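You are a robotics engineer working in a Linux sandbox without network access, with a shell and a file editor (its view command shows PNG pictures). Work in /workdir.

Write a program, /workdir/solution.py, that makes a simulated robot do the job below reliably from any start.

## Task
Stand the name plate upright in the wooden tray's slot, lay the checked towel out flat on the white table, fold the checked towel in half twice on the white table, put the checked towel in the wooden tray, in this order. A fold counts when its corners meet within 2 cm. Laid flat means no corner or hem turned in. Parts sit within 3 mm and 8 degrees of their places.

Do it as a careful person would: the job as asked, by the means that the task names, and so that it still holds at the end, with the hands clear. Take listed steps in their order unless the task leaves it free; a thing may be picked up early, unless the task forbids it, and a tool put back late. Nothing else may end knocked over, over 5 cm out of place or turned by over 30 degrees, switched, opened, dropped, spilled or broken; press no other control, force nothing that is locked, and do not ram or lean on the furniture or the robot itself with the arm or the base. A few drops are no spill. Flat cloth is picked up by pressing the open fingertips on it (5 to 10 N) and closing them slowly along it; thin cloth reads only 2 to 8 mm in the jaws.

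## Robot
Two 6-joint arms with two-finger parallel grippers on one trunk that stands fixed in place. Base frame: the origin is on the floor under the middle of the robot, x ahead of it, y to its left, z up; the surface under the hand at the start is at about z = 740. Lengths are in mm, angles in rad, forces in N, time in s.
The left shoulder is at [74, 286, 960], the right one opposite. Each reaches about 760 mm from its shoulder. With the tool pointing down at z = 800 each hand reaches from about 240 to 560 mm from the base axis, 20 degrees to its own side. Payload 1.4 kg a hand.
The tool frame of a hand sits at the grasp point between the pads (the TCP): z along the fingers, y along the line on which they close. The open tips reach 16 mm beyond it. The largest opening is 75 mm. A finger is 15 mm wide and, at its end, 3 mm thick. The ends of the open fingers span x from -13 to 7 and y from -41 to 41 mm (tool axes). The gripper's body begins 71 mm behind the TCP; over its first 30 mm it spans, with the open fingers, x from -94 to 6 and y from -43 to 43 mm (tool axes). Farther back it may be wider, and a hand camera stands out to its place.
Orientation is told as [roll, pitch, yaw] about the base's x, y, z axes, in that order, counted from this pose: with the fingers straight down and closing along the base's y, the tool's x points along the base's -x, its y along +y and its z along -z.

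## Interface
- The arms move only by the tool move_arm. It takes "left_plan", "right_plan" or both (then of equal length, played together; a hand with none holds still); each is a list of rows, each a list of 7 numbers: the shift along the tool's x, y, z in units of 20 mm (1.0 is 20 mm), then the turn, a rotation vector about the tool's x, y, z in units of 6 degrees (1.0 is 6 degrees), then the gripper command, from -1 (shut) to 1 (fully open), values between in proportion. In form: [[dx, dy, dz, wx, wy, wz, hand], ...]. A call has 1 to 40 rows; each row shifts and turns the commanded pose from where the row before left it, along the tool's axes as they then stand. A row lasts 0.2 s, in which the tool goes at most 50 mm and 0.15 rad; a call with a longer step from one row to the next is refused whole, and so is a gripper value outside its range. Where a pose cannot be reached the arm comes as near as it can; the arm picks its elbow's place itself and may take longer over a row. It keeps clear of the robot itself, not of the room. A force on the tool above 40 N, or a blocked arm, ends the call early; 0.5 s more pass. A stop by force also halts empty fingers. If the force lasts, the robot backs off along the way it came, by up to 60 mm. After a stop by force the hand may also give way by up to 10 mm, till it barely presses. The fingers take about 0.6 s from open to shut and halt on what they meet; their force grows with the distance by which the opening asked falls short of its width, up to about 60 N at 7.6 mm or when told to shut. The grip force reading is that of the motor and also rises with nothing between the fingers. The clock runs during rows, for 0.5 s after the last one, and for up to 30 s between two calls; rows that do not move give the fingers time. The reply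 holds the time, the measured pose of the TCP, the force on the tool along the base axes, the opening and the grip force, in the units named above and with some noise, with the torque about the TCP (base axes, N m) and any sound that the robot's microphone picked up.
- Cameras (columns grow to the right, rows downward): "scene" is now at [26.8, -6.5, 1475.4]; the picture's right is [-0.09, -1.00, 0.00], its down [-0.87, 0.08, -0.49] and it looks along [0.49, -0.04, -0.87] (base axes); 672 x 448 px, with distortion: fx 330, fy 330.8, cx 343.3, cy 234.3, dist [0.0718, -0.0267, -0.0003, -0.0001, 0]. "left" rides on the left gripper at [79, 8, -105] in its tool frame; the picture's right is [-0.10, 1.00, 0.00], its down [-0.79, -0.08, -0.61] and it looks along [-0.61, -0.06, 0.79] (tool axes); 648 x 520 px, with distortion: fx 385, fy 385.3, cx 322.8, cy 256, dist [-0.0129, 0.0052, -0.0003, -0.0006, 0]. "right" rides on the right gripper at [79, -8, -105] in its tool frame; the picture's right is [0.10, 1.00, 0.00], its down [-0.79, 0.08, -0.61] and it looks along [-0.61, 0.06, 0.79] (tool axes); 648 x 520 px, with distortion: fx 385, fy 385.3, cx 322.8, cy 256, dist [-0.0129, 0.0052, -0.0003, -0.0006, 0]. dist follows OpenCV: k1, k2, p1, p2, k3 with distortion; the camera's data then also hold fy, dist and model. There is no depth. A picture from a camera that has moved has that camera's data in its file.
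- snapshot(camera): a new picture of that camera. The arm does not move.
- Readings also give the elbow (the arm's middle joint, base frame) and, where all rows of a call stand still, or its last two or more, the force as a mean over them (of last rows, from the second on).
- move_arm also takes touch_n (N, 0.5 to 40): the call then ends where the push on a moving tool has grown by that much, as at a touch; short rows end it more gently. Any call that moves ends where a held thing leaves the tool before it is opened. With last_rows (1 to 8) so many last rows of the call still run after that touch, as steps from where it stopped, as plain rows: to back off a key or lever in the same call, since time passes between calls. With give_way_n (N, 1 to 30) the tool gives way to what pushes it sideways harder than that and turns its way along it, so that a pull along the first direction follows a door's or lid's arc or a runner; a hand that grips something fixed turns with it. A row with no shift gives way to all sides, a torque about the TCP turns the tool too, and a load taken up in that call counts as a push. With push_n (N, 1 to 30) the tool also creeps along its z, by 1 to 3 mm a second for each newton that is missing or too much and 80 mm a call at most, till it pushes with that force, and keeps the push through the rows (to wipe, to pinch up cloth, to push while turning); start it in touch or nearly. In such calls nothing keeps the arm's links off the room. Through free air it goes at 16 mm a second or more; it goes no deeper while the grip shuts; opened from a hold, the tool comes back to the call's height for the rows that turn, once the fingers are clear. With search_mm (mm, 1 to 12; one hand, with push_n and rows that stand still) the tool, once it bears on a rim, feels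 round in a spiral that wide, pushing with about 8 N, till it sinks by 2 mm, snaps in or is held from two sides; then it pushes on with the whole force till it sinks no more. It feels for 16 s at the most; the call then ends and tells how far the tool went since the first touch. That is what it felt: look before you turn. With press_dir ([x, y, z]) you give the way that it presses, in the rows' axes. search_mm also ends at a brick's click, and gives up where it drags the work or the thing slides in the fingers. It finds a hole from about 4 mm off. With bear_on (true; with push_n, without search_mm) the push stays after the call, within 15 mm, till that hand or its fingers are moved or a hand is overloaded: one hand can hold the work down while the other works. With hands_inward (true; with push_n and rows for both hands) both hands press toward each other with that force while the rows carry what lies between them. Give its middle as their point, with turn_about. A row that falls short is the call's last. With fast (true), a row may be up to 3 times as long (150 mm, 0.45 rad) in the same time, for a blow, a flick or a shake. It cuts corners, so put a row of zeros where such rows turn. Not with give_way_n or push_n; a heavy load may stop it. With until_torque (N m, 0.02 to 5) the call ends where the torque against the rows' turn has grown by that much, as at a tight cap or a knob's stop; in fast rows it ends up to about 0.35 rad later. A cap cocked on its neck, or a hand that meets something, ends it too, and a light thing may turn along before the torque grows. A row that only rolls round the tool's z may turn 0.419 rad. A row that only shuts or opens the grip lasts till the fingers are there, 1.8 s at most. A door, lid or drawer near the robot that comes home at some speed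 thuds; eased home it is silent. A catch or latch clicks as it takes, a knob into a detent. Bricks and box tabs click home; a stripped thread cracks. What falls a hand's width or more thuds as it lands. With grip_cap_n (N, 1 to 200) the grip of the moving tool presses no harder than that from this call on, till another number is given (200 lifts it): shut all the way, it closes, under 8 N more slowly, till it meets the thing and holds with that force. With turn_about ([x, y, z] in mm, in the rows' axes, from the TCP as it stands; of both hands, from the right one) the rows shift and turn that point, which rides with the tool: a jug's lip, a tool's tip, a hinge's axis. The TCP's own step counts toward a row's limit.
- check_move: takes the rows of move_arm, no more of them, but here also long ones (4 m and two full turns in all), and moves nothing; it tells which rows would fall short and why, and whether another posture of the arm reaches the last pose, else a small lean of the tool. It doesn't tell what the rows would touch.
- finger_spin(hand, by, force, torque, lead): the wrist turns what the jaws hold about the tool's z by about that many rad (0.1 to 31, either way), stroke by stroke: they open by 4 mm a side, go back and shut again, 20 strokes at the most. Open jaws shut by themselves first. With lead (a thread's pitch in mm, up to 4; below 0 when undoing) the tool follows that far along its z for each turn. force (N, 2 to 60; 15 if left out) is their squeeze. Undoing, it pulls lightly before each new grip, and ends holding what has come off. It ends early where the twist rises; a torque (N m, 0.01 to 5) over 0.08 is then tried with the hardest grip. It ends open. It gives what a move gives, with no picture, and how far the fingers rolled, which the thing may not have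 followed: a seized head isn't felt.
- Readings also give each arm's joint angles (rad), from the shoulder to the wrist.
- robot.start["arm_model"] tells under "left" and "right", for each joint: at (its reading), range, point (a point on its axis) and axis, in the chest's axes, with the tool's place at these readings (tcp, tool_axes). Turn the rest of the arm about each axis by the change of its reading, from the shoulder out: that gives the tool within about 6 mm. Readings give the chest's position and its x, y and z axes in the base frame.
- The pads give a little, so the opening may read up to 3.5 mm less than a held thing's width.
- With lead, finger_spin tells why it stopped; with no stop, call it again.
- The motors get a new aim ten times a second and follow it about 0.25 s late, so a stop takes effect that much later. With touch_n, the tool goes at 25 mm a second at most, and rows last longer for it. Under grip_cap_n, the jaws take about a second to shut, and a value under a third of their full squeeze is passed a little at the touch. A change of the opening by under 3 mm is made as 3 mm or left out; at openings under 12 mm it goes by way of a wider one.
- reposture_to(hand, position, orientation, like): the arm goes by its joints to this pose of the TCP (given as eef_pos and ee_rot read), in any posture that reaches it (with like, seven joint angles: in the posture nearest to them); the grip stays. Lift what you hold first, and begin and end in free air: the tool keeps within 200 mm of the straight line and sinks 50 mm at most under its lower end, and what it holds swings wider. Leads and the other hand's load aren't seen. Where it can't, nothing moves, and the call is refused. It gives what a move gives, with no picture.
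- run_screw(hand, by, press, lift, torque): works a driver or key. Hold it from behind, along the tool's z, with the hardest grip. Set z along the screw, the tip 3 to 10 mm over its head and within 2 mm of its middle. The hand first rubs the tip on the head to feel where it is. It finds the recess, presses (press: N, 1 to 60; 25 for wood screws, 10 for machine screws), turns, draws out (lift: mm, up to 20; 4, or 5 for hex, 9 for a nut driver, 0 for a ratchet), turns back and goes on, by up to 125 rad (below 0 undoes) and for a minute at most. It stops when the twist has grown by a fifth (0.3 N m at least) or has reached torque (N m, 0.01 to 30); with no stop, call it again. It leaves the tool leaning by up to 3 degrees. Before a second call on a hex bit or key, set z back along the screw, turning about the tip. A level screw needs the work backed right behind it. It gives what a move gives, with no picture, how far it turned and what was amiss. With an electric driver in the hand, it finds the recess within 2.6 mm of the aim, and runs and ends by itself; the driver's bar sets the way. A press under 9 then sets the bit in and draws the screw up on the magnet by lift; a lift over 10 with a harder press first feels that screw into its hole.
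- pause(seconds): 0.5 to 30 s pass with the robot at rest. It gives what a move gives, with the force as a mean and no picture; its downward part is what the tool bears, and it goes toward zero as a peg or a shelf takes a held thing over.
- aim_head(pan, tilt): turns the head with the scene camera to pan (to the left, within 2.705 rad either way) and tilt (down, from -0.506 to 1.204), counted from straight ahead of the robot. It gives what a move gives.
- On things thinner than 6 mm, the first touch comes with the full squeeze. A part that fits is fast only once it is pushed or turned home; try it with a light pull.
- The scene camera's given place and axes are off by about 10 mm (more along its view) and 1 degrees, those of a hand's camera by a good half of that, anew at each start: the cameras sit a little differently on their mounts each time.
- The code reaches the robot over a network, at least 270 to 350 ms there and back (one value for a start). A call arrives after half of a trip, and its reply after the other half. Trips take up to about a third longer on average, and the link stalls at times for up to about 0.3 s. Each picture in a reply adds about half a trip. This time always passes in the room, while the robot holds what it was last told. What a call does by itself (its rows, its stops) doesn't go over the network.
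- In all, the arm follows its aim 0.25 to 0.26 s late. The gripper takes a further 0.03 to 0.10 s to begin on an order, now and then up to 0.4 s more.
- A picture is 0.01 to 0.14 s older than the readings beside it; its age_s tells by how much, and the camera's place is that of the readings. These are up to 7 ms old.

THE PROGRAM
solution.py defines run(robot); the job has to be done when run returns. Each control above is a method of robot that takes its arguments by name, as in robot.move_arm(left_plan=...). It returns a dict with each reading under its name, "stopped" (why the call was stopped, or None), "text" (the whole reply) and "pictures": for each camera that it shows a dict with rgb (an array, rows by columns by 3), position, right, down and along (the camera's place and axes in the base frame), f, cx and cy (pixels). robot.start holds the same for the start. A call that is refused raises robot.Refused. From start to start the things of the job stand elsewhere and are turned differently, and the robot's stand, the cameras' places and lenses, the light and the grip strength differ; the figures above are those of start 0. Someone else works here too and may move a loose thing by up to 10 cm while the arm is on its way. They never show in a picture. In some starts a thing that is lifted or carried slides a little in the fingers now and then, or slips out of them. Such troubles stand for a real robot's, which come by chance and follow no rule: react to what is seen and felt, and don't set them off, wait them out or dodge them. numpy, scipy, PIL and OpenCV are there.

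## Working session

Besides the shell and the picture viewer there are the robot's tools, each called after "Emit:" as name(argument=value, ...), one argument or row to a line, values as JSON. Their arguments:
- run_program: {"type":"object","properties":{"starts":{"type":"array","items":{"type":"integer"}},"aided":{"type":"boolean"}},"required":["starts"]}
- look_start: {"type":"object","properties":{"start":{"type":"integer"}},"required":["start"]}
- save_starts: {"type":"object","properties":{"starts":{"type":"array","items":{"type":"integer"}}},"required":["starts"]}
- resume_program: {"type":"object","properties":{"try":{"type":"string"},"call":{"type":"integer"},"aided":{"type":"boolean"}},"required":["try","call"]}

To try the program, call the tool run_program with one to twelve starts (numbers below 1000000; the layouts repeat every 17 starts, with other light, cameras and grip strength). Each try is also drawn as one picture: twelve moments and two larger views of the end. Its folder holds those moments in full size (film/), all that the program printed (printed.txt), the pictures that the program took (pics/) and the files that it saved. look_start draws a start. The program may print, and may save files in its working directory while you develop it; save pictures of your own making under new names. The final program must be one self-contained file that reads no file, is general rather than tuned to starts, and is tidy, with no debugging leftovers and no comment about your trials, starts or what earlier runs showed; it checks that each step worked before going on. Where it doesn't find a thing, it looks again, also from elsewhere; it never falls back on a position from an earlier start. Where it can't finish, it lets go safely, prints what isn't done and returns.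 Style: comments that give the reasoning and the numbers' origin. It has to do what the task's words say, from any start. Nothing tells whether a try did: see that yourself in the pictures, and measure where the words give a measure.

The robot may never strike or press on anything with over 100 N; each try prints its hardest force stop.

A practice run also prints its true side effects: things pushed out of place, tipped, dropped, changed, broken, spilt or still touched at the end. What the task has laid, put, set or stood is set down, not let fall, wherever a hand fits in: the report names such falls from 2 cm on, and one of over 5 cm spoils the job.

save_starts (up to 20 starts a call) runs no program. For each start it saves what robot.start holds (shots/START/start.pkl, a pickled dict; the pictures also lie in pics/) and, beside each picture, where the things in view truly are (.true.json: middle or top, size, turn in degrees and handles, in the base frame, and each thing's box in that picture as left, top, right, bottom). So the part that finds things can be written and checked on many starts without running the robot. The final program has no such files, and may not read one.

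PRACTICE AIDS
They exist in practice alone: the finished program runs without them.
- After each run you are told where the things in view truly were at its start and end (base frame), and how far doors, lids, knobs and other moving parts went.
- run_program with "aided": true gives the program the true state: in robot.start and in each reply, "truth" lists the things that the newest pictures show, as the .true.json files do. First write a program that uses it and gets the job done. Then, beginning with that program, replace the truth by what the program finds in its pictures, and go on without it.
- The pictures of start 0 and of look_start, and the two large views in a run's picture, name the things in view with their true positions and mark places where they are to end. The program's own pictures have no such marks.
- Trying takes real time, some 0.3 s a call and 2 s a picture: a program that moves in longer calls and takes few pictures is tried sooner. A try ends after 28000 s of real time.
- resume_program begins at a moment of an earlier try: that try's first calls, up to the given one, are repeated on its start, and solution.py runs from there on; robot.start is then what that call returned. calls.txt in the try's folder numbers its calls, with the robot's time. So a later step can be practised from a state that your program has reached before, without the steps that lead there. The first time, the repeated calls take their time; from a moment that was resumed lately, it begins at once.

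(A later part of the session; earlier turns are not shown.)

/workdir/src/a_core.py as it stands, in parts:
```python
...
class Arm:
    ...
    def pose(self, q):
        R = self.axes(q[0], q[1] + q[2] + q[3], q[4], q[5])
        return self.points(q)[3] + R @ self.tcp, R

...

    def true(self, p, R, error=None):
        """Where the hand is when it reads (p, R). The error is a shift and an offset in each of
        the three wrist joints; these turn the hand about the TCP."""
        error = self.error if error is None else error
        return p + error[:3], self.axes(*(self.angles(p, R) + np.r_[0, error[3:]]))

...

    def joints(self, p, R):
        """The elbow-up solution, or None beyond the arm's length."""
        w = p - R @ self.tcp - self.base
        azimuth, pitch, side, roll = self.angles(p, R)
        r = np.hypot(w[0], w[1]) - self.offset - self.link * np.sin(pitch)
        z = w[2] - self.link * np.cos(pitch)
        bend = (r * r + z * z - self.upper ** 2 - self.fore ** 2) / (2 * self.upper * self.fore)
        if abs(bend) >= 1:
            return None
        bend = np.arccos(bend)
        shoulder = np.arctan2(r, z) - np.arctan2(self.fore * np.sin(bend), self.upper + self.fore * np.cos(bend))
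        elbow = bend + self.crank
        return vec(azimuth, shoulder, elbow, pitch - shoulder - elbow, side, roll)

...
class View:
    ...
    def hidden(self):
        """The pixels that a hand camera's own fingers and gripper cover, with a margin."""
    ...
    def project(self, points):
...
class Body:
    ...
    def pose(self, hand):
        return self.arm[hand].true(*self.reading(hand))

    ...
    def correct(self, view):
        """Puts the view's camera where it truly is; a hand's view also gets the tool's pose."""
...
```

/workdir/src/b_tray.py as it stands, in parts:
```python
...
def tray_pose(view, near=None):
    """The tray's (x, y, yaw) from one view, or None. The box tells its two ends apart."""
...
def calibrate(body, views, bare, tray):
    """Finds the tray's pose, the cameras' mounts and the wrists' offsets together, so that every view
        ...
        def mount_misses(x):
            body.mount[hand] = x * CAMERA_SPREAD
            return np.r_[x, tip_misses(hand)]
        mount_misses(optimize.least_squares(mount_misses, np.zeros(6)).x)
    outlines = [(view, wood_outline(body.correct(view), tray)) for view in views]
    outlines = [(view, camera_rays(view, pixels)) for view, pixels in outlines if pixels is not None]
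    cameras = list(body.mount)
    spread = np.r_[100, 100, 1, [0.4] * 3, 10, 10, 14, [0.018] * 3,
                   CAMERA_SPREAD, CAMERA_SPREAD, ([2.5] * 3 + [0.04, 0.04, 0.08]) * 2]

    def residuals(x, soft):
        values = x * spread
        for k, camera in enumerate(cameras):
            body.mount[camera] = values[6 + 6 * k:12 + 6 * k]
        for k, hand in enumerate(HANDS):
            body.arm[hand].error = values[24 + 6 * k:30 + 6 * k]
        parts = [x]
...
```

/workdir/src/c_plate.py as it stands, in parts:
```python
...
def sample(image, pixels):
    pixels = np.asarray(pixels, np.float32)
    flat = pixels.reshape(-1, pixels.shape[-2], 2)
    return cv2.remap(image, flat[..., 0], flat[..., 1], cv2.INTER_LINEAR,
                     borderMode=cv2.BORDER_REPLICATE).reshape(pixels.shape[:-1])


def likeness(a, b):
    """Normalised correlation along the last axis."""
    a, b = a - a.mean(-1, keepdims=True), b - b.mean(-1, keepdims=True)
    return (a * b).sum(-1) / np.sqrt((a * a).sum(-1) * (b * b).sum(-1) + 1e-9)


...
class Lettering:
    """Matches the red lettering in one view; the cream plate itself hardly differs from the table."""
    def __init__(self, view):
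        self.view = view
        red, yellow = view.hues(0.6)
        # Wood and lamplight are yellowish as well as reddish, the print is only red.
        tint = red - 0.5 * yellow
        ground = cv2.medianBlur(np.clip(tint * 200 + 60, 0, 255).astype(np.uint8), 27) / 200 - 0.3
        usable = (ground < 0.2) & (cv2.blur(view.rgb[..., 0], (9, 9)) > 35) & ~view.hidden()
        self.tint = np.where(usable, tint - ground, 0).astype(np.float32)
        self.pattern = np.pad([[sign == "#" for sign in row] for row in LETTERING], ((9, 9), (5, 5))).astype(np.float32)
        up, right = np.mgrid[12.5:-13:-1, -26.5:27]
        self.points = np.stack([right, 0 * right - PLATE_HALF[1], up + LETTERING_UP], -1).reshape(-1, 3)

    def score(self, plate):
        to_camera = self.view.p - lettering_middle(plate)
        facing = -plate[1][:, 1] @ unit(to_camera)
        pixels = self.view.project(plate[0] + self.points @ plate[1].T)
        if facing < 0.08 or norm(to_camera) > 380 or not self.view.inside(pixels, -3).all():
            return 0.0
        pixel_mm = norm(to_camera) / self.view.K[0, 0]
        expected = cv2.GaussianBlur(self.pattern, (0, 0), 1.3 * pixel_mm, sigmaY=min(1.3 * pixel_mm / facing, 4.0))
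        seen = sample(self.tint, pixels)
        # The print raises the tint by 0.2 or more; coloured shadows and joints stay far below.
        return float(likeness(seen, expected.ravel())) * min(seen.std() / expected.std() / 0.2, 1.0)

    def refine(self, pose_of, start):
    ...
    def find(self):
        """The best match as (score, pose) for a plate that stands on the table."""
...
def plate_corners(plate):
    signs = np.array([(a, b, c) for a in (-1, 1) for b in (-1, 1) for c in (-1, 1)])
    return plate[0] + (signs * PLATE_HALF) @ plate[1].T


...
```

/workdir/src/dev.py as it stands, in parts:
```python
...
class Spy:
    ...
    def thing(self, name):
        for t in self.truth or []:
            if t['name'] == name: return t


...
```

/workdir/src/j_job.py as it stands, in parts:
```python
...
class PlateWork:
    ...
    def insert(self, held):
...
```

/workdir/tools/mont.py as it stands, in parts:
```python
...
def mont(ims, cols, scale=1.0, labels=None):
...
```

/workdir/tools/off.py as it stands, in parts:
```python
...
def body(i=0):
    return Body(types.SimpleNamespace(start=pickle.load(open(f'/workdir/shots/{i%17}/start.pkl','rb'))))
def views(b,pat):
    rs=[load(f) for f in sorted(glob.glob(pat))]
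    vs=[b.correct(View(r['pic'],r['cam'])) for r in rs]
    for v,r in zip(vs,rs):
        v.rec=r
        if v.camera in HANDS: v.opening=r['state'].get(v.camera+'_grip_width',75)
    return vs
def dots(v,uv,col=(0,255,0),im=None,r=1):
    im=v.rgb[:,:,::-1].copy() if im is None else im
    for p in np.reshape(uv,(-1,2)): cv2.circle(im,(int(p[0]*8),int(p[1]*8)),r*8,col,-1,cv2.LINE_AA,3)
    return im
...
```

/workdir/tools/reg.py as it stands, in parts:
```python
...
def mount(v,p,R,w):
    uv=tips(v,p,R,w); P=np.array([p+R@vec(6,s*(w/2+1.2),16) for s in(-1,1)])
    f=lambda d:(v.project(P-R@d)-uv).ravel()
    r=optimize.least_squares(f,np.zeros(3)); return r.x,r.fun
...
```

```bash
cd /workdir && cat src/j_job.py src/dev.py exp.py
```

```text
# ---------------------------------------------------------------- the robot at the table

HEAD_TILT = 1.05           # with the head straight, the scene camera then sees the whole table


class Station:
    """The robot with calibrated cameras, and where the tray stands."""

    def __init__(self, robot):
        self.robot, self.body = robot, Body(robot)
        self.tray = None

    def park(self, hands=HANDS):
        """Beside the table's near corners the arms hide nothing from the scene camera."""
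        goals = {h: (vec(250, SIDE[h] * 520, 980), tool_down(SIDE[h] * np.pi / 4)) for h in hands}
        goals = {h: goal for h, goal in goals.items() if norm(self.body.aim(h)[0] - goal[0]) > 15}
        if goals:
            self.body.move(goals, step=45, by_joints=True)

    def hand_view(self, hand, tip, yaw, lean=0.0):
        pose = self.body.arm[hand].reach(tip, np.radians(yaw), np.radians(lean))
        if pose is None:
            return None
        self.body.move({hand: pose}, step=45, by_joints=True, grip=1.0)
        return self.body.look(hand)

    def head_view(self, pan=0.0):
        self.robot.aim_head(pan=float(pan), tilt=HEAD_TILT)
        return self.body.look("scene")

    def find_tray(self):
        """With the head straight first, then turned to either side."""
        for pan in (0.0, -0.6, 0.6, -0.3):
            view = self.head_view(pan)
            tray = tray_pose(view)
            if tray is not None:
                return tray, view
        raise Trouble("the wooden tray is not to be seen")

    def survey(self):
        """Shows the tray to all three cameras and calibrates them on it. Turning the head brings the
        tray to the part of the scene picture where the towel will be."""
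        self.park()
        for _ in range(3):
            tray, first = self.find_tray()
            x, y, side = tray[0], tray[1], np.sign(tray[1])
            self.near = "left" if side > 0 else "right"
            far = OTHER[self.near]
            views = [first] + [self.head_view(heading(tray) + side * turn) for turn in (-0.1, 0.45)]
            self.robot.aim_head(pan=0.0, tilt=HEAD_TILT)
            bare = vec(x - 110, y - side * 300, 880)       # table only behind the fingertips
            views += [self.hand_view(far, bare, side * 20),
                      self.hand_view(far, vec(x - 130, side * min(abs(y) - 130, 130), 1000), side * 45, 5),
                      self.hand_view(far, vec(x - 20, side * min(abs(y) - 200, 150), 950), side * 95, 10)]
            self.park([far])
            views += [self.hand_view(self.near, vec(x - 130, y, 950), 0),
                      self.hand_view(self.near, bare, -side * 10),
                      self.hand_view(self.near, vec(x - 80, y - side * 50, 930), side * 90),
                      self.hand_view(self.near, vec(x - 130, y, 840), 0, -15)]
            self.park([self.near])
            if norm((self.find_tray()[0] - tray) * (1, 1, 150)) > 5:
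                continue                                    # it was moved meanwhile
            self.tray, misses = calibrate(self.body, [v for v in views if v is not None], tray)
            if len(misses) >= 6 and np.median(misses) < 3:
                return
        raise Trouble("the cameras do not agree on the tray")

    def clear(self, hand, poses, grip):
        """Whether the arm passes these poses without meeting a limit or the robot's stand."""
        if min(self.body.arm[hand].margin(*pose) for pose in poses) < 0.1:
            return False
        rows, (p0, R0) = [], self.body.told[hand]
        for p, R in (self.body.arm[hand].read(*pose) for pose in poses):
            rows.append([float(v) for v in np.r_[R0.T @ (p - p0) / ROW_MM, rotvec(R0.T @ R) / ROW_RAD, grip]])
            p0, R0 = p, R
        return "fall short" not in self.robot.check_move(**{hand + "_plan": rows})["text"]


# ---------------------------------------------------------------- step 1: the name plate

PAD = vec(-3, 0, 8)        # the middle of the pads' last 16 mm, tool axes
PLATE_GRIP = vec(0, 0, 16)     # 12 mm under the top edge: the fingertips stay above the slot's box


class PlateWork:
    """The plate is held by its two narrow edges: so the hand gets to it even under the stand's
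    overhang, and its camera sees the plate's foot and the slot together."""

    def __init__(self, station):
        self.station, self.body, self.hand = station, station.body, station.near

    def search(self):
        """Looks along the strip before the tray, then along the rest of the table."""
        x, y, side = self.station.tray[0], self.station.tray[1], SIDE[self.hand]
        for back, aside in ((110, 20), (110, 110), (110, -70), (150, 60), (150, -30), (60, 200), (150, 200),
                            (110, -160), (0, 110), (0, 200), (110, 300), (0, 300), (110, 400), (0, 400)):
            view = self.station.hand_view(self.hand, vec(max(x - back, 270), y - side * aside, 865), side * 90)
            score, plate = (0, None) if view is None else Lettering(view).find()
            if score > 0.65:
                return plate
        return None

    def grasp_pose(self, plate, lean):
        yaw = wrap(heading(plate[1][:, 1]) - self.station.tray[2], np.pi) + self.station.tray[2]
        R = tool_down(yaw, lean)
        return plate[0] + plate[1] @ PLATE_GRIP - R @ PAD, R

    def choose_lean(self, plate):
        """Leaning the hand away from the robot keeps its camera clear of the stand."""
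        for lean in np.radians([-15, -21, -27, -33, -8, 0, 10]):
            p, R = self.grasp_pose(plate, lean)
            above = p + 45 * UP
            if self.station.clear(self.hand, [(above + vec(40, 0, 20), R), (above - vec(6, 0, 0), R), (p - vec(6, 0, 0), R)], 1.0):
                return lean
        raise Trouble("the name plate is out of reach")

    def pick_up(self):
        """Returns the plate's pose in tool axes, or None if it isn't in the hand."""
        body, hand = self.body, self.hand
        plate = self.search()
        if plate is None:
            raise Trouble("the name plate is not to be seen")
        start = self.station.body.arm[hand].reach(body.tip(hand) + 10 * UP, 0.0, -0.2)
        body.move({hand: start}, by_joints=True)
        lean = self.choose_lean(plate)
        for _ in range(3):
            p, R = self.grasp_pose(plate, lean)
            way = [(p + vec(40, 0, 65), R)] if norm(body.aim(hand)[0] - p) > 80 else []
            body.move({hand: way + [(p + 36 * UP, R)]}, step=30, by_joints=True, rest=1)
            score, seen = Lettering(body.look(hand)).find()
            print("hover", score, seen and seen[0] - plate[0])
            if score < 0.5:
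                return None
            shift, plate = norm(seen[0] - plate[0]), seen
            if shift < 10:
                break
        p, R = self.grasp_pose(plate, lean)
        body.move({hand: (p + 30 * UP, R)}, step=15)
        self.settle((p + 30 * UP, R))
        body.move({hand: (body.aim(hand)[0] - 30 * UP, body.aim(hand)[1])}, step=8, rest=1)
        body.jaws([hand], opening(2 * PLATE_HALF[0] - 10), rows=8)
        body.jaws([hand], -1.0, rows=1, rest=1)
        p, R = body.pose(hand)
        held = R.T @ (plate[0] - p) * (1, 0, 1), R.T @ plate[1]
        body.move({hand: (body.aim(hand)[0] + 44 * UP, body.aim(hand)[1])}, step=12)
        return held if self.holding() else None

    def holding(self):
        return abs(self.body.width(self.hand) - 2 * PLATE_HALF[0] + 1.5) < 4

    def settle(self, goal, tolerance=0.35):
        """Friction leaves the hand a few mm off its aim, so the aim is moved till the reading is right."""
        body, hand = self.body, self.hand
        for _ in range(5):
            (p, R), (aim, axes) = body.pose(hand), body.aim(hand)
            off, turn = goal[0] - p, rotvec(goal[1] @ R.T)
            if norm(off * (1, 1, 0.3)) < tolerance and norm(turn) < 0.006:
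                break
            body.move({hand: (aim + 0.8 * off, rot(0.8 * turn) @ axes)}, rest=1)

    def carry_pose(self, held, foot, yaw):
        """The hand's pose that holds the plate upright across yaw, with its foot's middle at foot."""
        across = heading((self.body.pose(self.hand)[1] @ held[1])[:, 1])
        R = rot(UP * (across + wrap(yaw - across, np.pi) - np.pi / 2)) @ held[1].T
        return foot + PLATE_HALF[2] * UP - R @ held[0], R

    def insert(self, held):
        body, hand, tray = self.body, self.hand, self.station.tray
        ahead = along(tray[2])
        mouth = np.r_[out_of(tray, (BOX_X, 0)), BOX_Z]
        body.move({hand: self.carry_pose(held, mouth + 36 * ahead + 12 * UP, tray[2])}, step=20, rest=1)
        view = body.look(hand)
        p, R = view.tool
        plate = find_held_plate(view, (p + R @ held[0], R @ held[1]))
        slot = find_slot(view, tray)
        print("slot", slot and (slot[0] - mouth, np.degrees(slot[1] - tray[2])), "plate", plate and (R.T @ (plate[0] - p) - held[0], np.degrees(rotvec(held[1].T @ R.T @ plate[1]))))
        if plate:
            held = R.T @ (plate[0] - p), R.T @ plate[1]
        goal = self.carry_pose(held, slot[0] + 5 * UP, slot[1])
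        body.move({hand: goal}, step=10)
        self.settle(goal)
        print("off", body.pose(hand)[0] - goal[0])
        body.look(hand)
        for k in range(4):
            body.move({hand: (body.aim(hand)[0] - 9 * UP, body.aim(hand)[1])}, step=3)
            print("down", body.pose(hand)[0] - goal[0], np.array(body.now[hand + "_wrist_force"]), self.station.robot.thing("name plate")["centre"])
            if body.pose(hand)[0][2] - body.aim(hand)[0][2] > 8:
                break
        body.look(hand)
        body.jaws([hand], 1.0)
        body.move({hand: (body.aim(hand)[0] + 50 * UP, body.aim(hand)[1])}, step=15)
        body.look(hand)


# ---- development aids
import time as _time, pickle as _pickle
np.set_printoptions(precision=1, suppress=True, linewidth=220)
rad = np.radians


class Spy:
    def __init__(self, robot, verbose=True):
        self._r = robot; self.start = robot.start; self.Refused = robot.Refused; self.n = 0; self.truth = robot.start.get('truth'); self.v = verbose
        self.log = []
        self.last = robot.start

    def __getattr__(self, name):
        f = getattr(self._r, name)
        def call(**k):
            t0 = _time.time()
            r = f(**k); self.n += 1
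            if r.get('truth'): self.truth = r['truth']
            if 'left_eef_pos' in r: self.last = r
            if name == 'snapshot':
                rec = dict(pic=r['pictures'][k['camera']], truth=r.get('truth'), cam=k['camera'], state={a: b for a, b in self.last.items() if a not in ('pictures', 'text', 'truth', 'arm_model')})
                rec['pic'] = dict(rec['pic']); rec['png'] = cv2.imencode('.png', rec['pic'].pop('rgb')[:, :, ::-1])[1].tobytes()
                _pickle.dump(rec, open('s%03d_%s.pkl' % (self.n, k['camera']), 'wb'))
                if self.v: print('#%d snap %s' % (self.n, k['camera']))
            elif name == 'move_arm' and self.v:
                s = ''
                for h in HANDS:
                    if h + '_plan' in k:
                        s += ' %s n%d p%s r%s F%s w%.1f g%.0f' % (h[0], len(k[h + '_plan']), np.array(r[h + '_eef_pos']), np.degrees(r[h + '_ee_rot']), np.array(r[h + '_wrist_force']), r[h + '_grip_width'], r[h + '_grip_force'])
                extra = [l for l in r['text'].split('\n') if not l.startswith(('stopped', 'time', 'left_', 'right_', 'left joints', 'right joints', 'chest', 'head'))]
                print('#%d t%.1f%s %s %s real %.1f' % (self.n, r['time'], s, (r['stopped'] or '')[:90], extra or '', _time.time() - t0))
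            return r
        return call

    def thing(self, name):
        for t in self.truth or []:
            if t['name'] == name: return t


ARM_MODEL = {'left': {'at': [0.77405, 0.30491, 0.0, 1.56032, 1.27357, 1.57446, 0.77004], 'range': [[-2.58309, 3.01942], [-1.53589, 2.05949], [0.0, 0.0], [0.03491, 3.05433], [-1.53589, 1.53589], [0.03491, 3.10669], [-2.05949, 2.05949]], 'point': [[60.0, 300.0, -40.9], [74.3, 286.0, 0.0], [74.3, 286.0, 0.0], [131.0, 230.6, 251.8], [311.1, 54.5, 238.1], [339.5, 26.8, 164.2], [311.4, 54.4, 128.8]], 'axis': [[0.0, 0.0, -1.0], [0.6991, 0.715, 0.0], [0.0, 0.0, 0.0], [0.6991, 0.715, 0.0], [0.6991, 0.715, 0.0], [0.715, -0.6991, 0.0028], [-0.0046, -0.0007, 1.0]], 'slides': [False, False, False, False, False, False, False], 'tcp': [268.0, 54.7, -2.4], 'tool_axes': [[-1.0, 0.004, -0.0046], [0.004, 1.0, 0.0007], [0.0046, 0.0007, -1.0]]}, 'right': {'at': [0.46565, 0.14364, 0.0, 1.60727, 1.38876, 1.56661, 0.46408], 'range': [[-2.58309, 3.01942], [-1.53589, 2.05949], [0.0, 0.0], [0.03491, 3.05433], [-1.53589, 1.53589], [0.03491, 3.10669], [-2.05949, 2.05949]], 'point': [[60.0, -300.0, -40.9], [77.9, -291.0, 0.0], [77.9, -291.0, 0.0], [111.6, -274.0, 261.3], [336.6, -161.0, 276.4], [372.0, -143.2, 202.5], [336.7, -160.8, 167.1]], 'axis': [[0.0, 0.0, 1.0], [-0.4491, 0.8935, 0.0], [0.0, 0.0, 0.0], [-0.4491, 0.8935, 0.0], [-0.4491, 0.8935, 0.0], [-0.8935, -0.4491, -0.0021], [0.0, 0.0046, -1.0]], 'slides': [False, False, False, False, False, False, False], 'tcp': [292.7, -160.2, 36.1], 'tool_axes': [[-1.0, -0.0016, 0.0], [-0.0016, 1.0, 0.0046], [0.0, 0.0046, -1.0]]}}

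def run(robot):
    r=Spy(robot,False); s=Station(r); s.survey()
    print('tray',s.tray[:2]-r.thing('linen tray')['top'][:2],np.degrees(s.tray[2]).round(2))
    _pickle.dump((s.tray,s.body.mount,{h:s.body.arm[h].error for h in HANDS},s.body.fingers),open('cal.pkl','wb'))
    w=PlateWork(s); held=w.pick_up(); print('w',s.body.width('right'))
    if held: w.insert(held)
```

```bash
cd /workdir && cat tools/off.py tools/pk.py tools/top.py tools/last.sh tools/build.sh tools/mont.py; cat expc.py; cat tmp/mod.py; ls tmp runs
```

```text
"""offline helpers: the program's namespace and a Body without a robot"""
import sys,glob,pickle,types; sys.path.insert(0,'/workdir/tools')
from pk import load,thing
from mont import mont
src=''.join(open(f).read() for f in sorted(glob.glob('/workdir/src/[a-z]_*.py')))
exec(compile(src,'sol','exec'),globals())
np.set_printoptions(precision=1,suppress=True,linewidth=220)
def body(i=0):
    return Body(types.SimpleNamespace(start=pickle.load(open(f'/workdir/shots/{i%17}/start.pkl','rb'))))
def views(b,pat):
    rs=[load(f) for f in sorted(glob.glob(pat))]
    vs=[b.correct(View(r['pic'],r['cam'])) for r in rs]
    for v,r in zip(vs,rs):
        v.rec=r
        if v.camera in HANDS: v.opening=r['state'].get(v.camera+'_grip_width',75)
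    return vs
def dots(v,uv,col=(0,255,0),im=None,r=1):
    im=v.rgb[:,:,::-1].copy() if im is None else im
    for p in np.reshape(uv,(-1,2)): cv2.circle(im,(int(p[0]*8),int(p[1]*8)),r*8,col,-1,cv2.LINE_AA,3)
    return im
def calibrated(i,run='024'):
    cal=pickle.load(open('/workdir/tmp/cal.pkl','rb')); b=body(i); t,b.mount,e=cal[i]
    for h in HANDS: b.arm[h].error=e[h]
    vs=views(b,f'/workdir/runs/{run}_start{i}/s*.pkl')
    for h in HANDS: b.fingers[h]=find_fingers([v for v in vs[:9] if v.camera==h])[1]
    return b,[b.correct(v) for v in vs],t
def plane(v,o,a,c,ha,hc,res):
    A,C=np.meshgrid(np.arange(-ha,ha+1e-6,res),np.arange(-hc,hc+1e-6,res))
    uv=v.project(o+A[...,None]*a+C[...,None]*c).astype(np.float32)
    return cv2.remap(v.rgb[:,:,::-1].copy(),uv[...,0],uv[...,1],cv2.INTER_CUBIC)
def tried(run,i):
    b=body(i); d=f'/workdir/runs/{run}_start{i}'; t,b.mount,e=pickle.load(open(d+'/cal.pkl','rb'))[:3]
    for h in HANDS: b.arm[h].error=e[h]
    vs=views(b,d+'/s*.pkl')
    return b,dict(zip([int(f.split('/s')[-1][:3]) for f in sorted(glob.glob(d+'/s*.pkl'))],vs)),t
import sys,pickle,glob,cv2,numpy as np
sys.path.insert(0,'/workdir/tools')
from mont import mont
def load(f):
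    r=pickle.load(open(f,'rb')); r['pic']['rgb']=cv2.imdecode(np.frombuffer(r['png'],np.uint8),1)[:,:,::-1].copy(); return r
def thing(r,name):
    for t in r['truth'] or []:
        if t['name']==name: return t
if __name__=='__main__':
    out,cols,scale=sys.argv[1],int(sys.argv[2]),float(sys.argv[3]); fs=sys.argv[4:]
    cv2.imwrite(out,mont([load(f)['pic']['rgb'][:,:,::-1].copy() for f in fs],cols,scale,[f[5:][-34:-4] for f in fs]))
import sys; sys.path.insert(0,'/workdir/tools'); sys.path.insert(0,'/workdir/src')
from pk import *
from a_core import View
def top(f,x=(150,750),y=(-300,480),res=1.0,z=741):
    r=load(f); v=View(r['pic'])
    X,Y=np.meshgrid(np.arange(x[1],x[0],-res),np.arange(y[1],y[0],-res),indexing='ij')
    uv=v.project(np.stack([X,Y,X*0+z],-1)).astype(np.float32)
    im=cv2.remap(v.rgb[:,:,::-1].copy(),uv[...,0],uv[...,1],cv2.INTER_CUBIC)
    t=thing(r,'checked towel') if r['truth'] else None
    if t:
        for k,c in enumerate(t['own_corners']):
            q=v.on_level(v.project(np.array(c)),z)
            cv2.circle(im,(int((y[1]-q[1])/res),int((x[1]-q[0])/res)),3,(255,0,0),-1)
    return im
if __name__=='__main__':
    out,cols,res=sys.argv[1],int(sys.argv[2]),float(sys.argv[3]); fs=sys.argv[4:]
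    cv2.imwrite(out,mont([top(f,res=res) for f in fs],cols,1.0,[f[5:][-34:-4] for f in fs]))
#!/bin/bash
# montage of the newest run's pictures, scene pictures also as top views
d=$(ls -d runs/* | tail -1)
python - "$d" "${1:-4}" "${2:-0.7}" <<'P'
import sys,glob; sys.path.insert(0,'/workdir/tools')
from top import *
d=sys.argv[1]; fs=sorted(glob.glob(d+'/s*.pkl'))
ims=[load(f)['pic']['rgb'][:,:,::-1].copy() for f in fs]; lab=[f[5:-4] for f in fs]
sc=[f for f in fs if 'scene' in f]
ims.append(top(sc[-1],x=(200,720),y=(-280,368))); lab.append('top')
cv2.imwrite('/workdir/tmp/a.png',mont(ims,int(sys.argv[2]),float(sys.argv[3]),lab))
P
tail -1 $d/calls.txt
#!/bin/bash
cd /workdir; cat src/[a-y]_*.py src/dev.py ${1:-exp.py} > solution.py; python -m py_compile solution.py
import sys, cv2, numpy as np
def mont(ims, cols, scale=1.0, labels=None):
    ims=[cv2.resize(i,None,fx=scale,fy=scale,interpolation=cv2.INTER_AREA if scale<1 else cv2.INTER_CUBIC) for i in ims]
    h=max(i.shape[0] for i in ims); w=max(i.shape[1] for i in ims)
    rows=(len(ims)+cols-1)//cols
    out=np.zeros((rows*h,cols*w,3),np.uint8)
    for k,i in enumerate(ims):
        r,c=divmod(k,cols)
        if i.ndim==2: i=cv2.cvtColor(i,cv2.COLOR_GRAY2BGR)
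        out[r*h:r*h+i.shape[0],c*w:c*w+i.shape[1]]=i
        if labels: cv2.putText(out,str(labels[k]),(c*w+4,r*h+16),cv2.FONT_HERSHEY_SIMPLEX,0.5,(0,255,255),1,cv2.LINE_AA)
    return out
if __name__=='__main__':
    out,cols,scale=sys.argv[1],int(sys.argv[2]),float(sys.argv[3])
    fs=sys.argv[4:]
    cv2.imwrite(out,mont([cv2.imread(f) for f in fs],cols,scale,[f[-28:] for f in fs]))

class X:
    def __init__(s,robot):
        s.robot=Spy(robot)
        if 'arm_model' not in robot.start: robot.start['arm_model']=ARM_MODEL
        if 'left_eef_pos' not in robot.start: 
            r=robot.pause(seconds=0.5); robot.start.update(r)
        s.b=Body(s.robot)
        s.b.arm['left'].error=np.r_[-1,1,0,rad([-0.3,1.8,-4.9])]
        s.b.arm['right'].error=np.r_[1,-1,0,rad([-0.3,2.1,-3.5])]
        for h in HANDS: s.b.grip[h]=-1.0 if s.b.width(h)<10 else opening(s.b.width(h))
    def P(s,h,tip,yaw,lean=0,**k):
        r=s.b.arm[h].reach(np.array(tip,float),rad(yaw),rad(lean),**k)
        if r is None: raise Trouble('no reach %s %s'%(h,tip))
        return r
    def tw(s,snap=True,tag=''):
        if snap: s.b.look('scene')
        t=s.robot.thing('checked towel'); print('   towel',tag,t and (t['own_corners'],t['lies_open'],t['top_z']),[s.b.tip(h) for h in HANDS],[s.b.width(h) for h in HANDS])
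        return np.array(t['own_corners'])
    def park(s,hs=HANDS):
        s.b.move({h:(vec(250,SIDE[h]*520,980),tool_down(SIDE[h]*rad(45))) for h in hs},by_joints=True)
    def tip(s,h): return s.b.tip(h)
    def pinch(s,t,op=44,press=16,look=False,rows=5,up=25):
        b=s.b
        for k in range(3):
            ps={h:s.P(h,at_height(v[0],TABLE_Z),v[1],v[2] if len(v)>2 else 0,on_table=True) for h,v in t.items()}
            for h,(p,R) in ps.items(): print('pinch',h,p,np.degrees(Rotation.from_matrix(R@DOWN).as_euler('xyz')))
            b.move({h:(p+UP*50,R) for h,(p,R) in ps.items()},by_joints=True,grip=opening(op))
            b.move({h:[(p+UP*12,R),(p-UP*press,R)] for h,(p,R) in ps.items()},step=9,rest=1)
            if look:
                for h in t: b.look(h)
            if b.jaws(list(t),-1,rows=rows,rest=2): b.jaws(list(t),-1,rows=2,rest=2)
            b.move({h:(p+UP*up,R) for h,(p,R) in ps.items()},step=14)
            if look:
                for h in t: b.look(h)
            t={h:v for h,v in t.items() if b.width(h)<0.6}
            if not t: return
            press+=5
        raise Trouble('pinch')
    def release(s,hs,op=30,up=60,off=None):
        b=s.b
        b.jaws(hs,opening(op),rows=3,rest=1)
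        b.move({h:(b.aim(h)[0]+UP*up+(off[h] if off else 0),b.aim(h)[1]) for h in hs},step=15)
    def seq(s,l,**k): return s.b.move({h:[q[h] for q in l] for h in l[0]},**k)
import sys,time; sys.path.insert(0,'/workdir/tools')
import off
from off import *
def true2(self,p,R,error=None):
    e=self.error if error is None else error
    q=self.joints(p,R)
    if MODE==0: return p+e[:3],self.axes(*(self.angles(p,R)+np.r_[0,e[3:]]))
    if MODE==1: return self.pose(q+np.r_[e[:3]*0.003,e[3:]])
    if MODE==2:
        p2,R2=self.pose(q+np.r_[e[:3]*0.003,0,0,0]); return p2,self.axes(*(self.angles(p2,R2)+np.r_[0,e[3:]]))
    if MODE==3:
        a=self.angles(p,R); R2=self.axes(*(a+np.r_[0,e[3:]])); w=p-R@self.tcp
        return w+R2@self.tcp+R2@e[:3]*2.5,R2
    if MODE==4:
        a=self.angles(p,R); return p+e[:3],self.axes(*(a+np.r_[0,e[3],0,0]))@rot(vec(e[4],0,e[5]))
    if MODE==5: return p+e[:3],R@rot(e[3:])
Arm.true=true2
ls=optimize.least_squares
def spy(*a,**k):
    global COST
    r=ls(*a,**k); COST=r.cost; return r
optimize.least_squares=spy
for i in (0,4,6,11,12,13,15):
    s='%2d'%i
    for MODE in range(6):
        b=body(i); vs=views(b,f'/workdir/runs/025_start{i}/s*.pkl'); t=tray_pose(vs[0]); bare={'left':vs[3] if i in(6,11,12,13,15) else vs[4],'right':vs[7]}
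        t2,res=calibrate(b,vs[:3]+vs[4:7]+vs[8:10],bare,t); tr=thing(vs[0].rec,'linen tray')['top']
        s+=' | %5.1f %5.1f %5.2f c%3.0f'%(*(t2[:2]-tr[:2]),np.degrees(t2[2]),COST)
    print(s,flush=True)
runs:
002_start0
003_start0
004_start0
005_start0
006_start0
007_start0
008_start0
009_start0
010_start0
010_start11
010_start5
010_start7
011_start0
012_start0
013_start0
014_start0
015_start0
016_start0
017_start0
018_start0
019_start0
020_start0
021_start0
022_start0
023_start11
024_start0
024_start1
024_start10
024_start11
024_start12
024_start15
024_start2
024_start3
024_start4
024_start5
024_start7
024_start8
025_start0
025_start1
025_start11
025_start12
025_start13
025_start14
025_start15
025_start16
025_start4
025_start5
025_start6
025_start9

tmp:
a.png
b.png
cal.pkl
cal.py
d.py
mod.py
pl.py
shape.py
```

```bash
cd /workdir && python - <<'E'
import re
p='src/a_core.py'; s=open(p).read()
old=s[s.index('    def true(self, p, R, error=None):'):s.index('    def joints(self, p, R):')]
new='''    def true(self, p, R, sign=1.0):
        """Where the hand is when it reads (p, R): each joint's reading is off by a steady angle."""
        q = self.joints(p, R)
        return (p, R) if q is None else self.pose(q + sign * self.error)

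    def read(self, p, R):
        return self.true(p, R, -1.0)

'''
s=s.replace(old,new)
open(p,'w').write(s)
p='src/b_tray.py'; s=open(p).read()
s=s.replace("([2.5] * 3 + [0.04, 0.04, 0.08]) * 2]","[0.008, 0.008, 0.008, 0.03, 0.04, 0.08] * 2]")
open(p,'w').write(s)
E
cat > tmp/mod2.py <<'E'
import sys,time; sys.path.insert(0,'/workdir/tools')
from off import *
ls=optimize.least_squares
def spy(*a,**k):
    global COST
    r=ls(*a,**k); COST=r.cost; return r
optimize.least_squares=spy
for i in (0,1,4,5,6,9,11,12,13,14,15,16):
    t0=time.time()
    b=body(i); vs=views(b,f'/workdir/runs/025_start{i}/s*.pkl'); t=tray_pose(vs[0]); bare={'left':vs[3] if i in(6,11,12,13,15) else vs[4],'right':vs[7]}
    t2,res=calibrate(b,vs[:3]+vs[4:7]+vs[8:10],bare,t); tr=thing(vs[0].rec,'linen tray')['top']
    v=b.correct(vs[0]); tw=thing(vs[0].rec,'checked towel')
    print('%2d %5.1f %5.1f %5.2f c%3.0f'%(i,*(t2[:2]-tr[:2]),np.degrees(t2[2]),COST),np.degrees(b.arm['left'].error),np.degrees(b.arm['right'].error),b.mount['scene'][:3],np.degrees(b.mount['scene'][3:]),'%.0fs'%(time.time()-t0),flush=True)
E
python tmp/mod2.py
```

```text
 0  -4.2  -6.0 -0.90 c 48 [-0.1  0.   0.   0.1  1.4 -3.6] [ 0.2 -0.  -0.2  0.5  1.4 -2.1] [5.7 3.3 2.6] [-0.5  0.4  0.7] 5s
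 1  -8.7  11.6 -0.03 c 48 [ 0.  0.  0.  0. -0. -0.] [-0.1 -0.2  0.1  2.  -4.2  2.9] [-2.2  1.  21.9] [-0.3 -0.7  0.5] 4s
 4 -11.4  -7.1 -1.24 c 41 [-0.7 -0.2 -0.1  0.   0.3 -0.6] [-0.4  0.1 -0.3  2.8  0.4  1.8] [-8.4 15.5 15.6] [-0.8  0.1  0.6] 5s
 5   4.1   1.2  0.18 c 46 [0.1 0.1 0.1 0.1 0.4 0.2] [-0.  -0.3 -0.3 -1.2  0.1  0.2] [-6.4  1.5 -9.8] [ 0.8  0.3 -0.1] 4s
 6   0.8  -1.2 -0.14 c 46 [ 0.3  0.5  0.4  2.5 -0.7 -1.3] [ 0.2 -0.4 -0.3 -0.3  0.3  0.2] [-11.1 -10.3   7.9] [ 0.4 -0.1  0.7] 4s
 9  -1.9  -4.4 -0.56 c 46 [-0.5 -0.  -0.1 -1.7  0.1  1.5] [-0.1 -0.2 -0.3  0.2 -0.3 -1.9] [2.4 0.7 6.5] [-1.1  0.5  0.4] 6s
11  -3.1  -5.4 -0.70 c 47 [ 0.1  0.2  0.1 -0.5  1.9 -1.1] [-0.1 -0.4 -0.5  1.   0.9 -2.2] [ 4.1 -2.2 -8.6] [0.3 0.5 0.2] 4s
12  -0.3   1.9  0.06 c 53 [ 0.   0.3  0.2  3.2 -2.   1.4] [ 0.2 -0.4 -0.3  0.1 -0.2  0.8] [-0.1 -8.6 12.8] [ 0.9 -0.6  0.2] 5s
13  -3.4  -5.0 -0.74 c 52 [-0.   0.5  0.2  2.  -1.2 -1.1] [ 0.3 -0.5 -0.3  0.7  1.1 -2.3] [-8.9 -3.3 20.7] [ 0.8 -0.7 -0.2] 5s
14  -7.3  -7.2 -1.04 c 49 [-0.4  0.2  0.1 -0.1  1.1  2.8] [-0.1 -0.2 -0.1  1.2  1.1 -2. ] [-7.3 -1.2  3.4] [-0.7  0.6  1.3] 6s
15  -0.7  -3.1 -0.47 c 44 [-0.3  0.1  0.  -0.7  0.2  0.9] [-0.1 -0.3 -0.4  0.1 -0.8 -0.5] [ 1.9 -6.5 13.4] [ 1.  -0.1  0.3] 5s
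16 -16.4  -4.1 -1.52 c251 [ 0.3  0.8  0.4  0.   2.6 -3.6] [-0.2 -0.1 -0.1  3.4 -0.4  2.9] [0.9 4.  3.9] [1.7 0.9 0.7] 6s
```

```bash
cd /workdir && python - <<'E'
p='src/c_plate.py'; s=open(p).read()
s=s.replace("""        usable = (ground < 0.2) & (cv2.blur(view.rgb[..., 0], (9, 9)) > 35) & ~view.hidden()
""","""        wood = ndimage.binary_dilation(ndimage.binary_opening(yellow > 0.48, iterations=3), iterations=3)
        usable = (ground < 0.2) & (cv2.blur(view.rgb[..., 0], (9, 9)) > 35) & ~view.hidden() & ~wood
""")
open(p,'w').write(s)
E
cat > tmp/pl2.py <<'E'
import sys,time; sys.path.insert(0,'/workdir/tools')
from off import *
ims=[]
for i in (0,4,5,6,9,11,12,13,14,15):
    b=body(i); vs=views(b,f'/workdir/runs/025_start{i}/s*.pkl'); t=tray_pose(vs[0]); bare={'left':vs[3] if i in(6,11,12,13,15) else vs[4],'right':vs[7]}
    t2,res=calibrate(b,vs[:3]+vs[4:7]+vs[8:10],bare,t)
    s='%2d'%i
    for v in vs[11:]:
        b.correct(v); sc,pl=Lettering(v).find(); tr=thing(v.rec,'name plate')
        s+=' | %.2f'%sc+(' %s'%(pl[0][:2]-tr['centre'][:2]) if pl and tr and sc>0.6 else '')
    print(s,flush=True); ims.append(vs[-1].rgb[:,:,::-1].copy())
cv2.imwrite('tmp/a.png',mont(ims,5,0.6))
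E
python tmp/pl2.py
```

```text
 0 | 0.90 [-3.7 -6.7] | 0.88 [-3.  -3.8] | 0.74 [12.4  3.8] | 0.79 [9.  3.4] | 0.67 [-0.3 -3.6] | 0.79 [-1.6 -3.8]
 4 | 0.71 [57.5 90.5] | 0.57 | 0.81 [-13.1  -6.3] | 0.89 [-10.9  -3.4] | 0.77 [9.2 7.7] | 0.80 [8.  7.9] | 0.70 [-6.7 -0.1] | 0.81 [-7. -1.]
 5 | 0.62 [ 85.4 -66.1] | 0.92 [ 6.  -2.2] | 0.89 [4.9 0.9]
 6 | 0.90 [ 0.7 -3.6] | 0.89 [ 3.4 -0.7] | 0.89 [4.  0.5] | 0.78 [21.3 10.2] | 0.81 [19.1  8.6] | 0.77 [17.1  8. ] | 0.83 [4.3 0.4]
 9 | 0.40 | 0.92 [-0.5 -4.3] | 0.91 [0.8 0.2] | 0.79 [16.4  8.7] | 0.80 [13.9  8. ] | 0.73 [12.   7.1] | 0.45
11 | 0.72 [-2.5 -6.2]
12 | 0.87 [-0.2 -0.8] | 0.89 [0.5 2.5]
13 | 0.68 [46. 71.] | 0.26 | 0.88 [-2.8 -6.1] | 0.86 [-2.1 -1.8] | 0.64 [17.3  8.4] | 0.78 [14.8  8. ] | 0.62 [2.2 1. ] | 0.74 [ 1.3 -0.3]
14 | 0.90 [-4.9 -7.3] | 0.91 [-5.3 -3.3] | 0.81 [11.1  2.6] | 0.79 [9.2 1.8] | 0.73 [-2.4 -4.6] | 0.84 [-3.4 -4. ]
15 | 0.57 | 0.90 [-0.7 -2.7] | 0.89 [2.1 2.1] | 0.74 [16.5  7.2] | 0.81 [14.7  6.8] | 0.66 [4.2 1.8] | 0.78 [2.8 0.9]
```

```bash
cd /workdir && cat > tmp/pl3.py <<'E'
import sys,time; sys.path.insert(0,'/workdir/tools')
from off import *
ims=[]
for i,k in ((4,11),(5,11),(11,11),(13,11),(9,-1),(14,-1)):
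    b=body(i); vs=views(b,f'/workdir/runs/025_start{i}/s*.pkl'); t=tray_pose(vs[0]); bare={'left':vs[3] if i in(6,11,12,13,15) else vs[4],'right':vs[7]}
    t2,res=calibrate(b,vs[:3]+vs[4:7]+vs[8:10],bare,t)
    v=b.correct(vs[k]); L=Lettering(v); sc,pl=L.find()
    ims.append(dots(v,v.project(plate_corners(pl)),r=2))
cv2.imwrite('tmp/a.png',mont(ims,3,0.9))
E
python tmp/pl3.py
```

```text
(no output)
```

View /workdir/tmp/a.png

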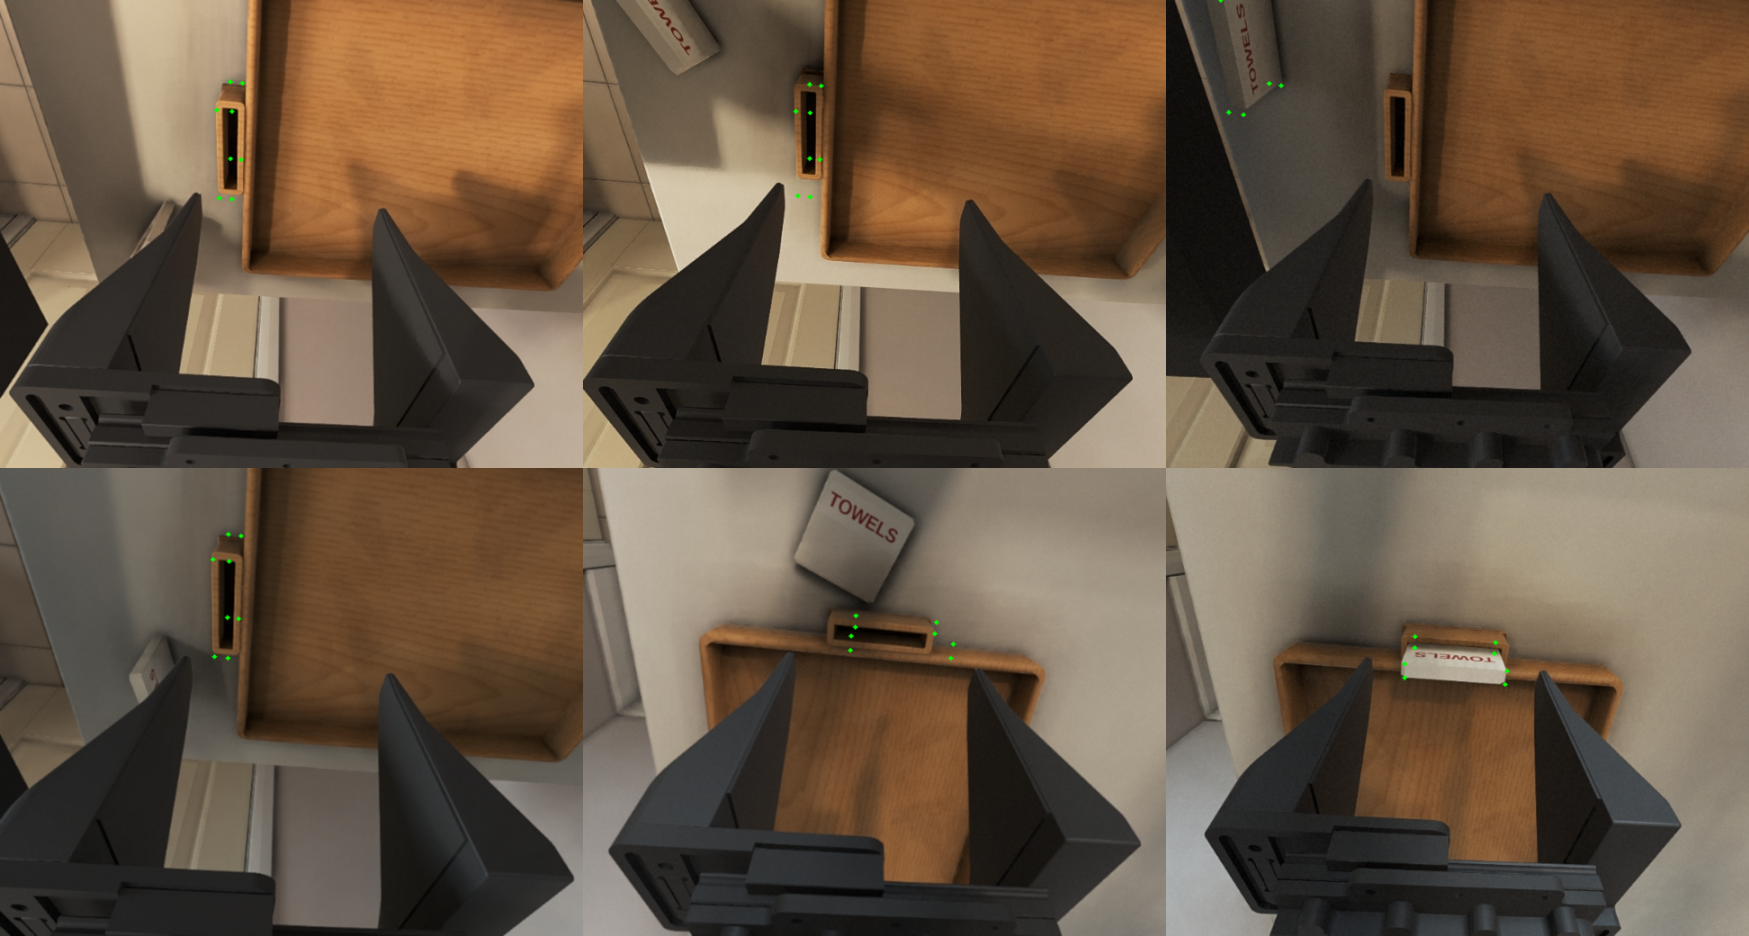

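```bash
cd /workdir && python - <<'E'
p='src/c_plate.py'; s=open(p).read()
s=s.replace("""        wood = ndimage.binary_dilation(ndimage.binary_opening(yellow > 0.48, iterations=3), iterations=3)
        usable = (ground < 0.2) & (cv2.blur(view.rgb[..., 0], (9, 9)) > 35) & ~view.hidden() & ~wood
""","""        usable = (ground < 0.2) & (cv2.blur(view.rgb[..., 0], (9, 9)) > 35) & ~view.hidden()
        self.wood = ((red > 0.33) & (yellow > 0.4) & ~view.hidden()).astype(np.float32)
""")
s=s.replace("""        return float(likeness(seen, expected.ravel())) * min(seen.std() / expected.std() / 0.2, 1.0)
""","""        strength = min(seen.std() / expected.std() / 0.2, 1.0)
        return float(likeness(seen, expected.ravel()) * strength * (1 - sample(self.wood, pixels).mean()))
""")
open(p,'w').write(s)
E
python tmp/pl2.py
```

```text
 0 | 0.90 [-3.7 -6.7] | 0.88 [-3.  -3.8] | 0.74 [12.4  3.8] | 0.79 [9.  3.4] | 0.66 [-0.3 -3.6] | 0.78 [-1.6 -3.8]
 4 | 0.27 | 0.30 | 0.81 [-13.1  -6.3] | 0.89 [-10.9  -3.4] | 0.77 [9.2 7.7] | 0.80 [8.  7.9] | 0.70 [-6.7 -0.1] | 0.81 [-7. -1.]
 5 | 0.24 | 0.92 [ 6.  -2.1] | 0.87 [4.9 0.9]
 6 | 0.90 [ 0.7 -3.6] | 0.89 [ 3.4 -0.7] | 0.89 [4.  0.5] | 0.78 [21.3 10.2] | 0.81 [19.1  8.6] | 0.76 [17.  8.] | 0.83 [4.3 0.4]
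 9 | 0.34 | 0.92 [-0.5 -4.3] | 0.91 [0.8 0.2] | 0.79 [16.4  8.7] | 0.80 [13.9  8. ] | 0.73 [12.   7.1] | 0.23
11 | 0.72 [-2.5 -6.2]
12 | 0.86 [-0.2 -0.8] | 0.86 [0.5 2.5]
13 | 0.35 | 0.18 | 0.88 [-2.8 -6.1] | 0.86 [-2.1 -1.8] | 0.64 [17.3  8.4] | 0.78 [14.8  8. ] | 0.62 [2.2 1. ] | 0.74 [ 1.3 -0.3]
14 | 0.90 [-4.9 -7.3] | 0.91 [-5.3 -3.3] | 0.81 [11.1  2.6] | 0.79 [9.2 1.8] | 0.73 [-2.4 -4.6] | 0.84 [-3.4 -4. ]
15 | 0.35 | 0.90 [-0.7 -2.7] | 0.89 [2.1 2.1] | 0.74 [16.5  7.2] | 0.81 [14.7  6.8] | 0.66 [4.3 1.9] | 0.78 [2.8 0.9]
```

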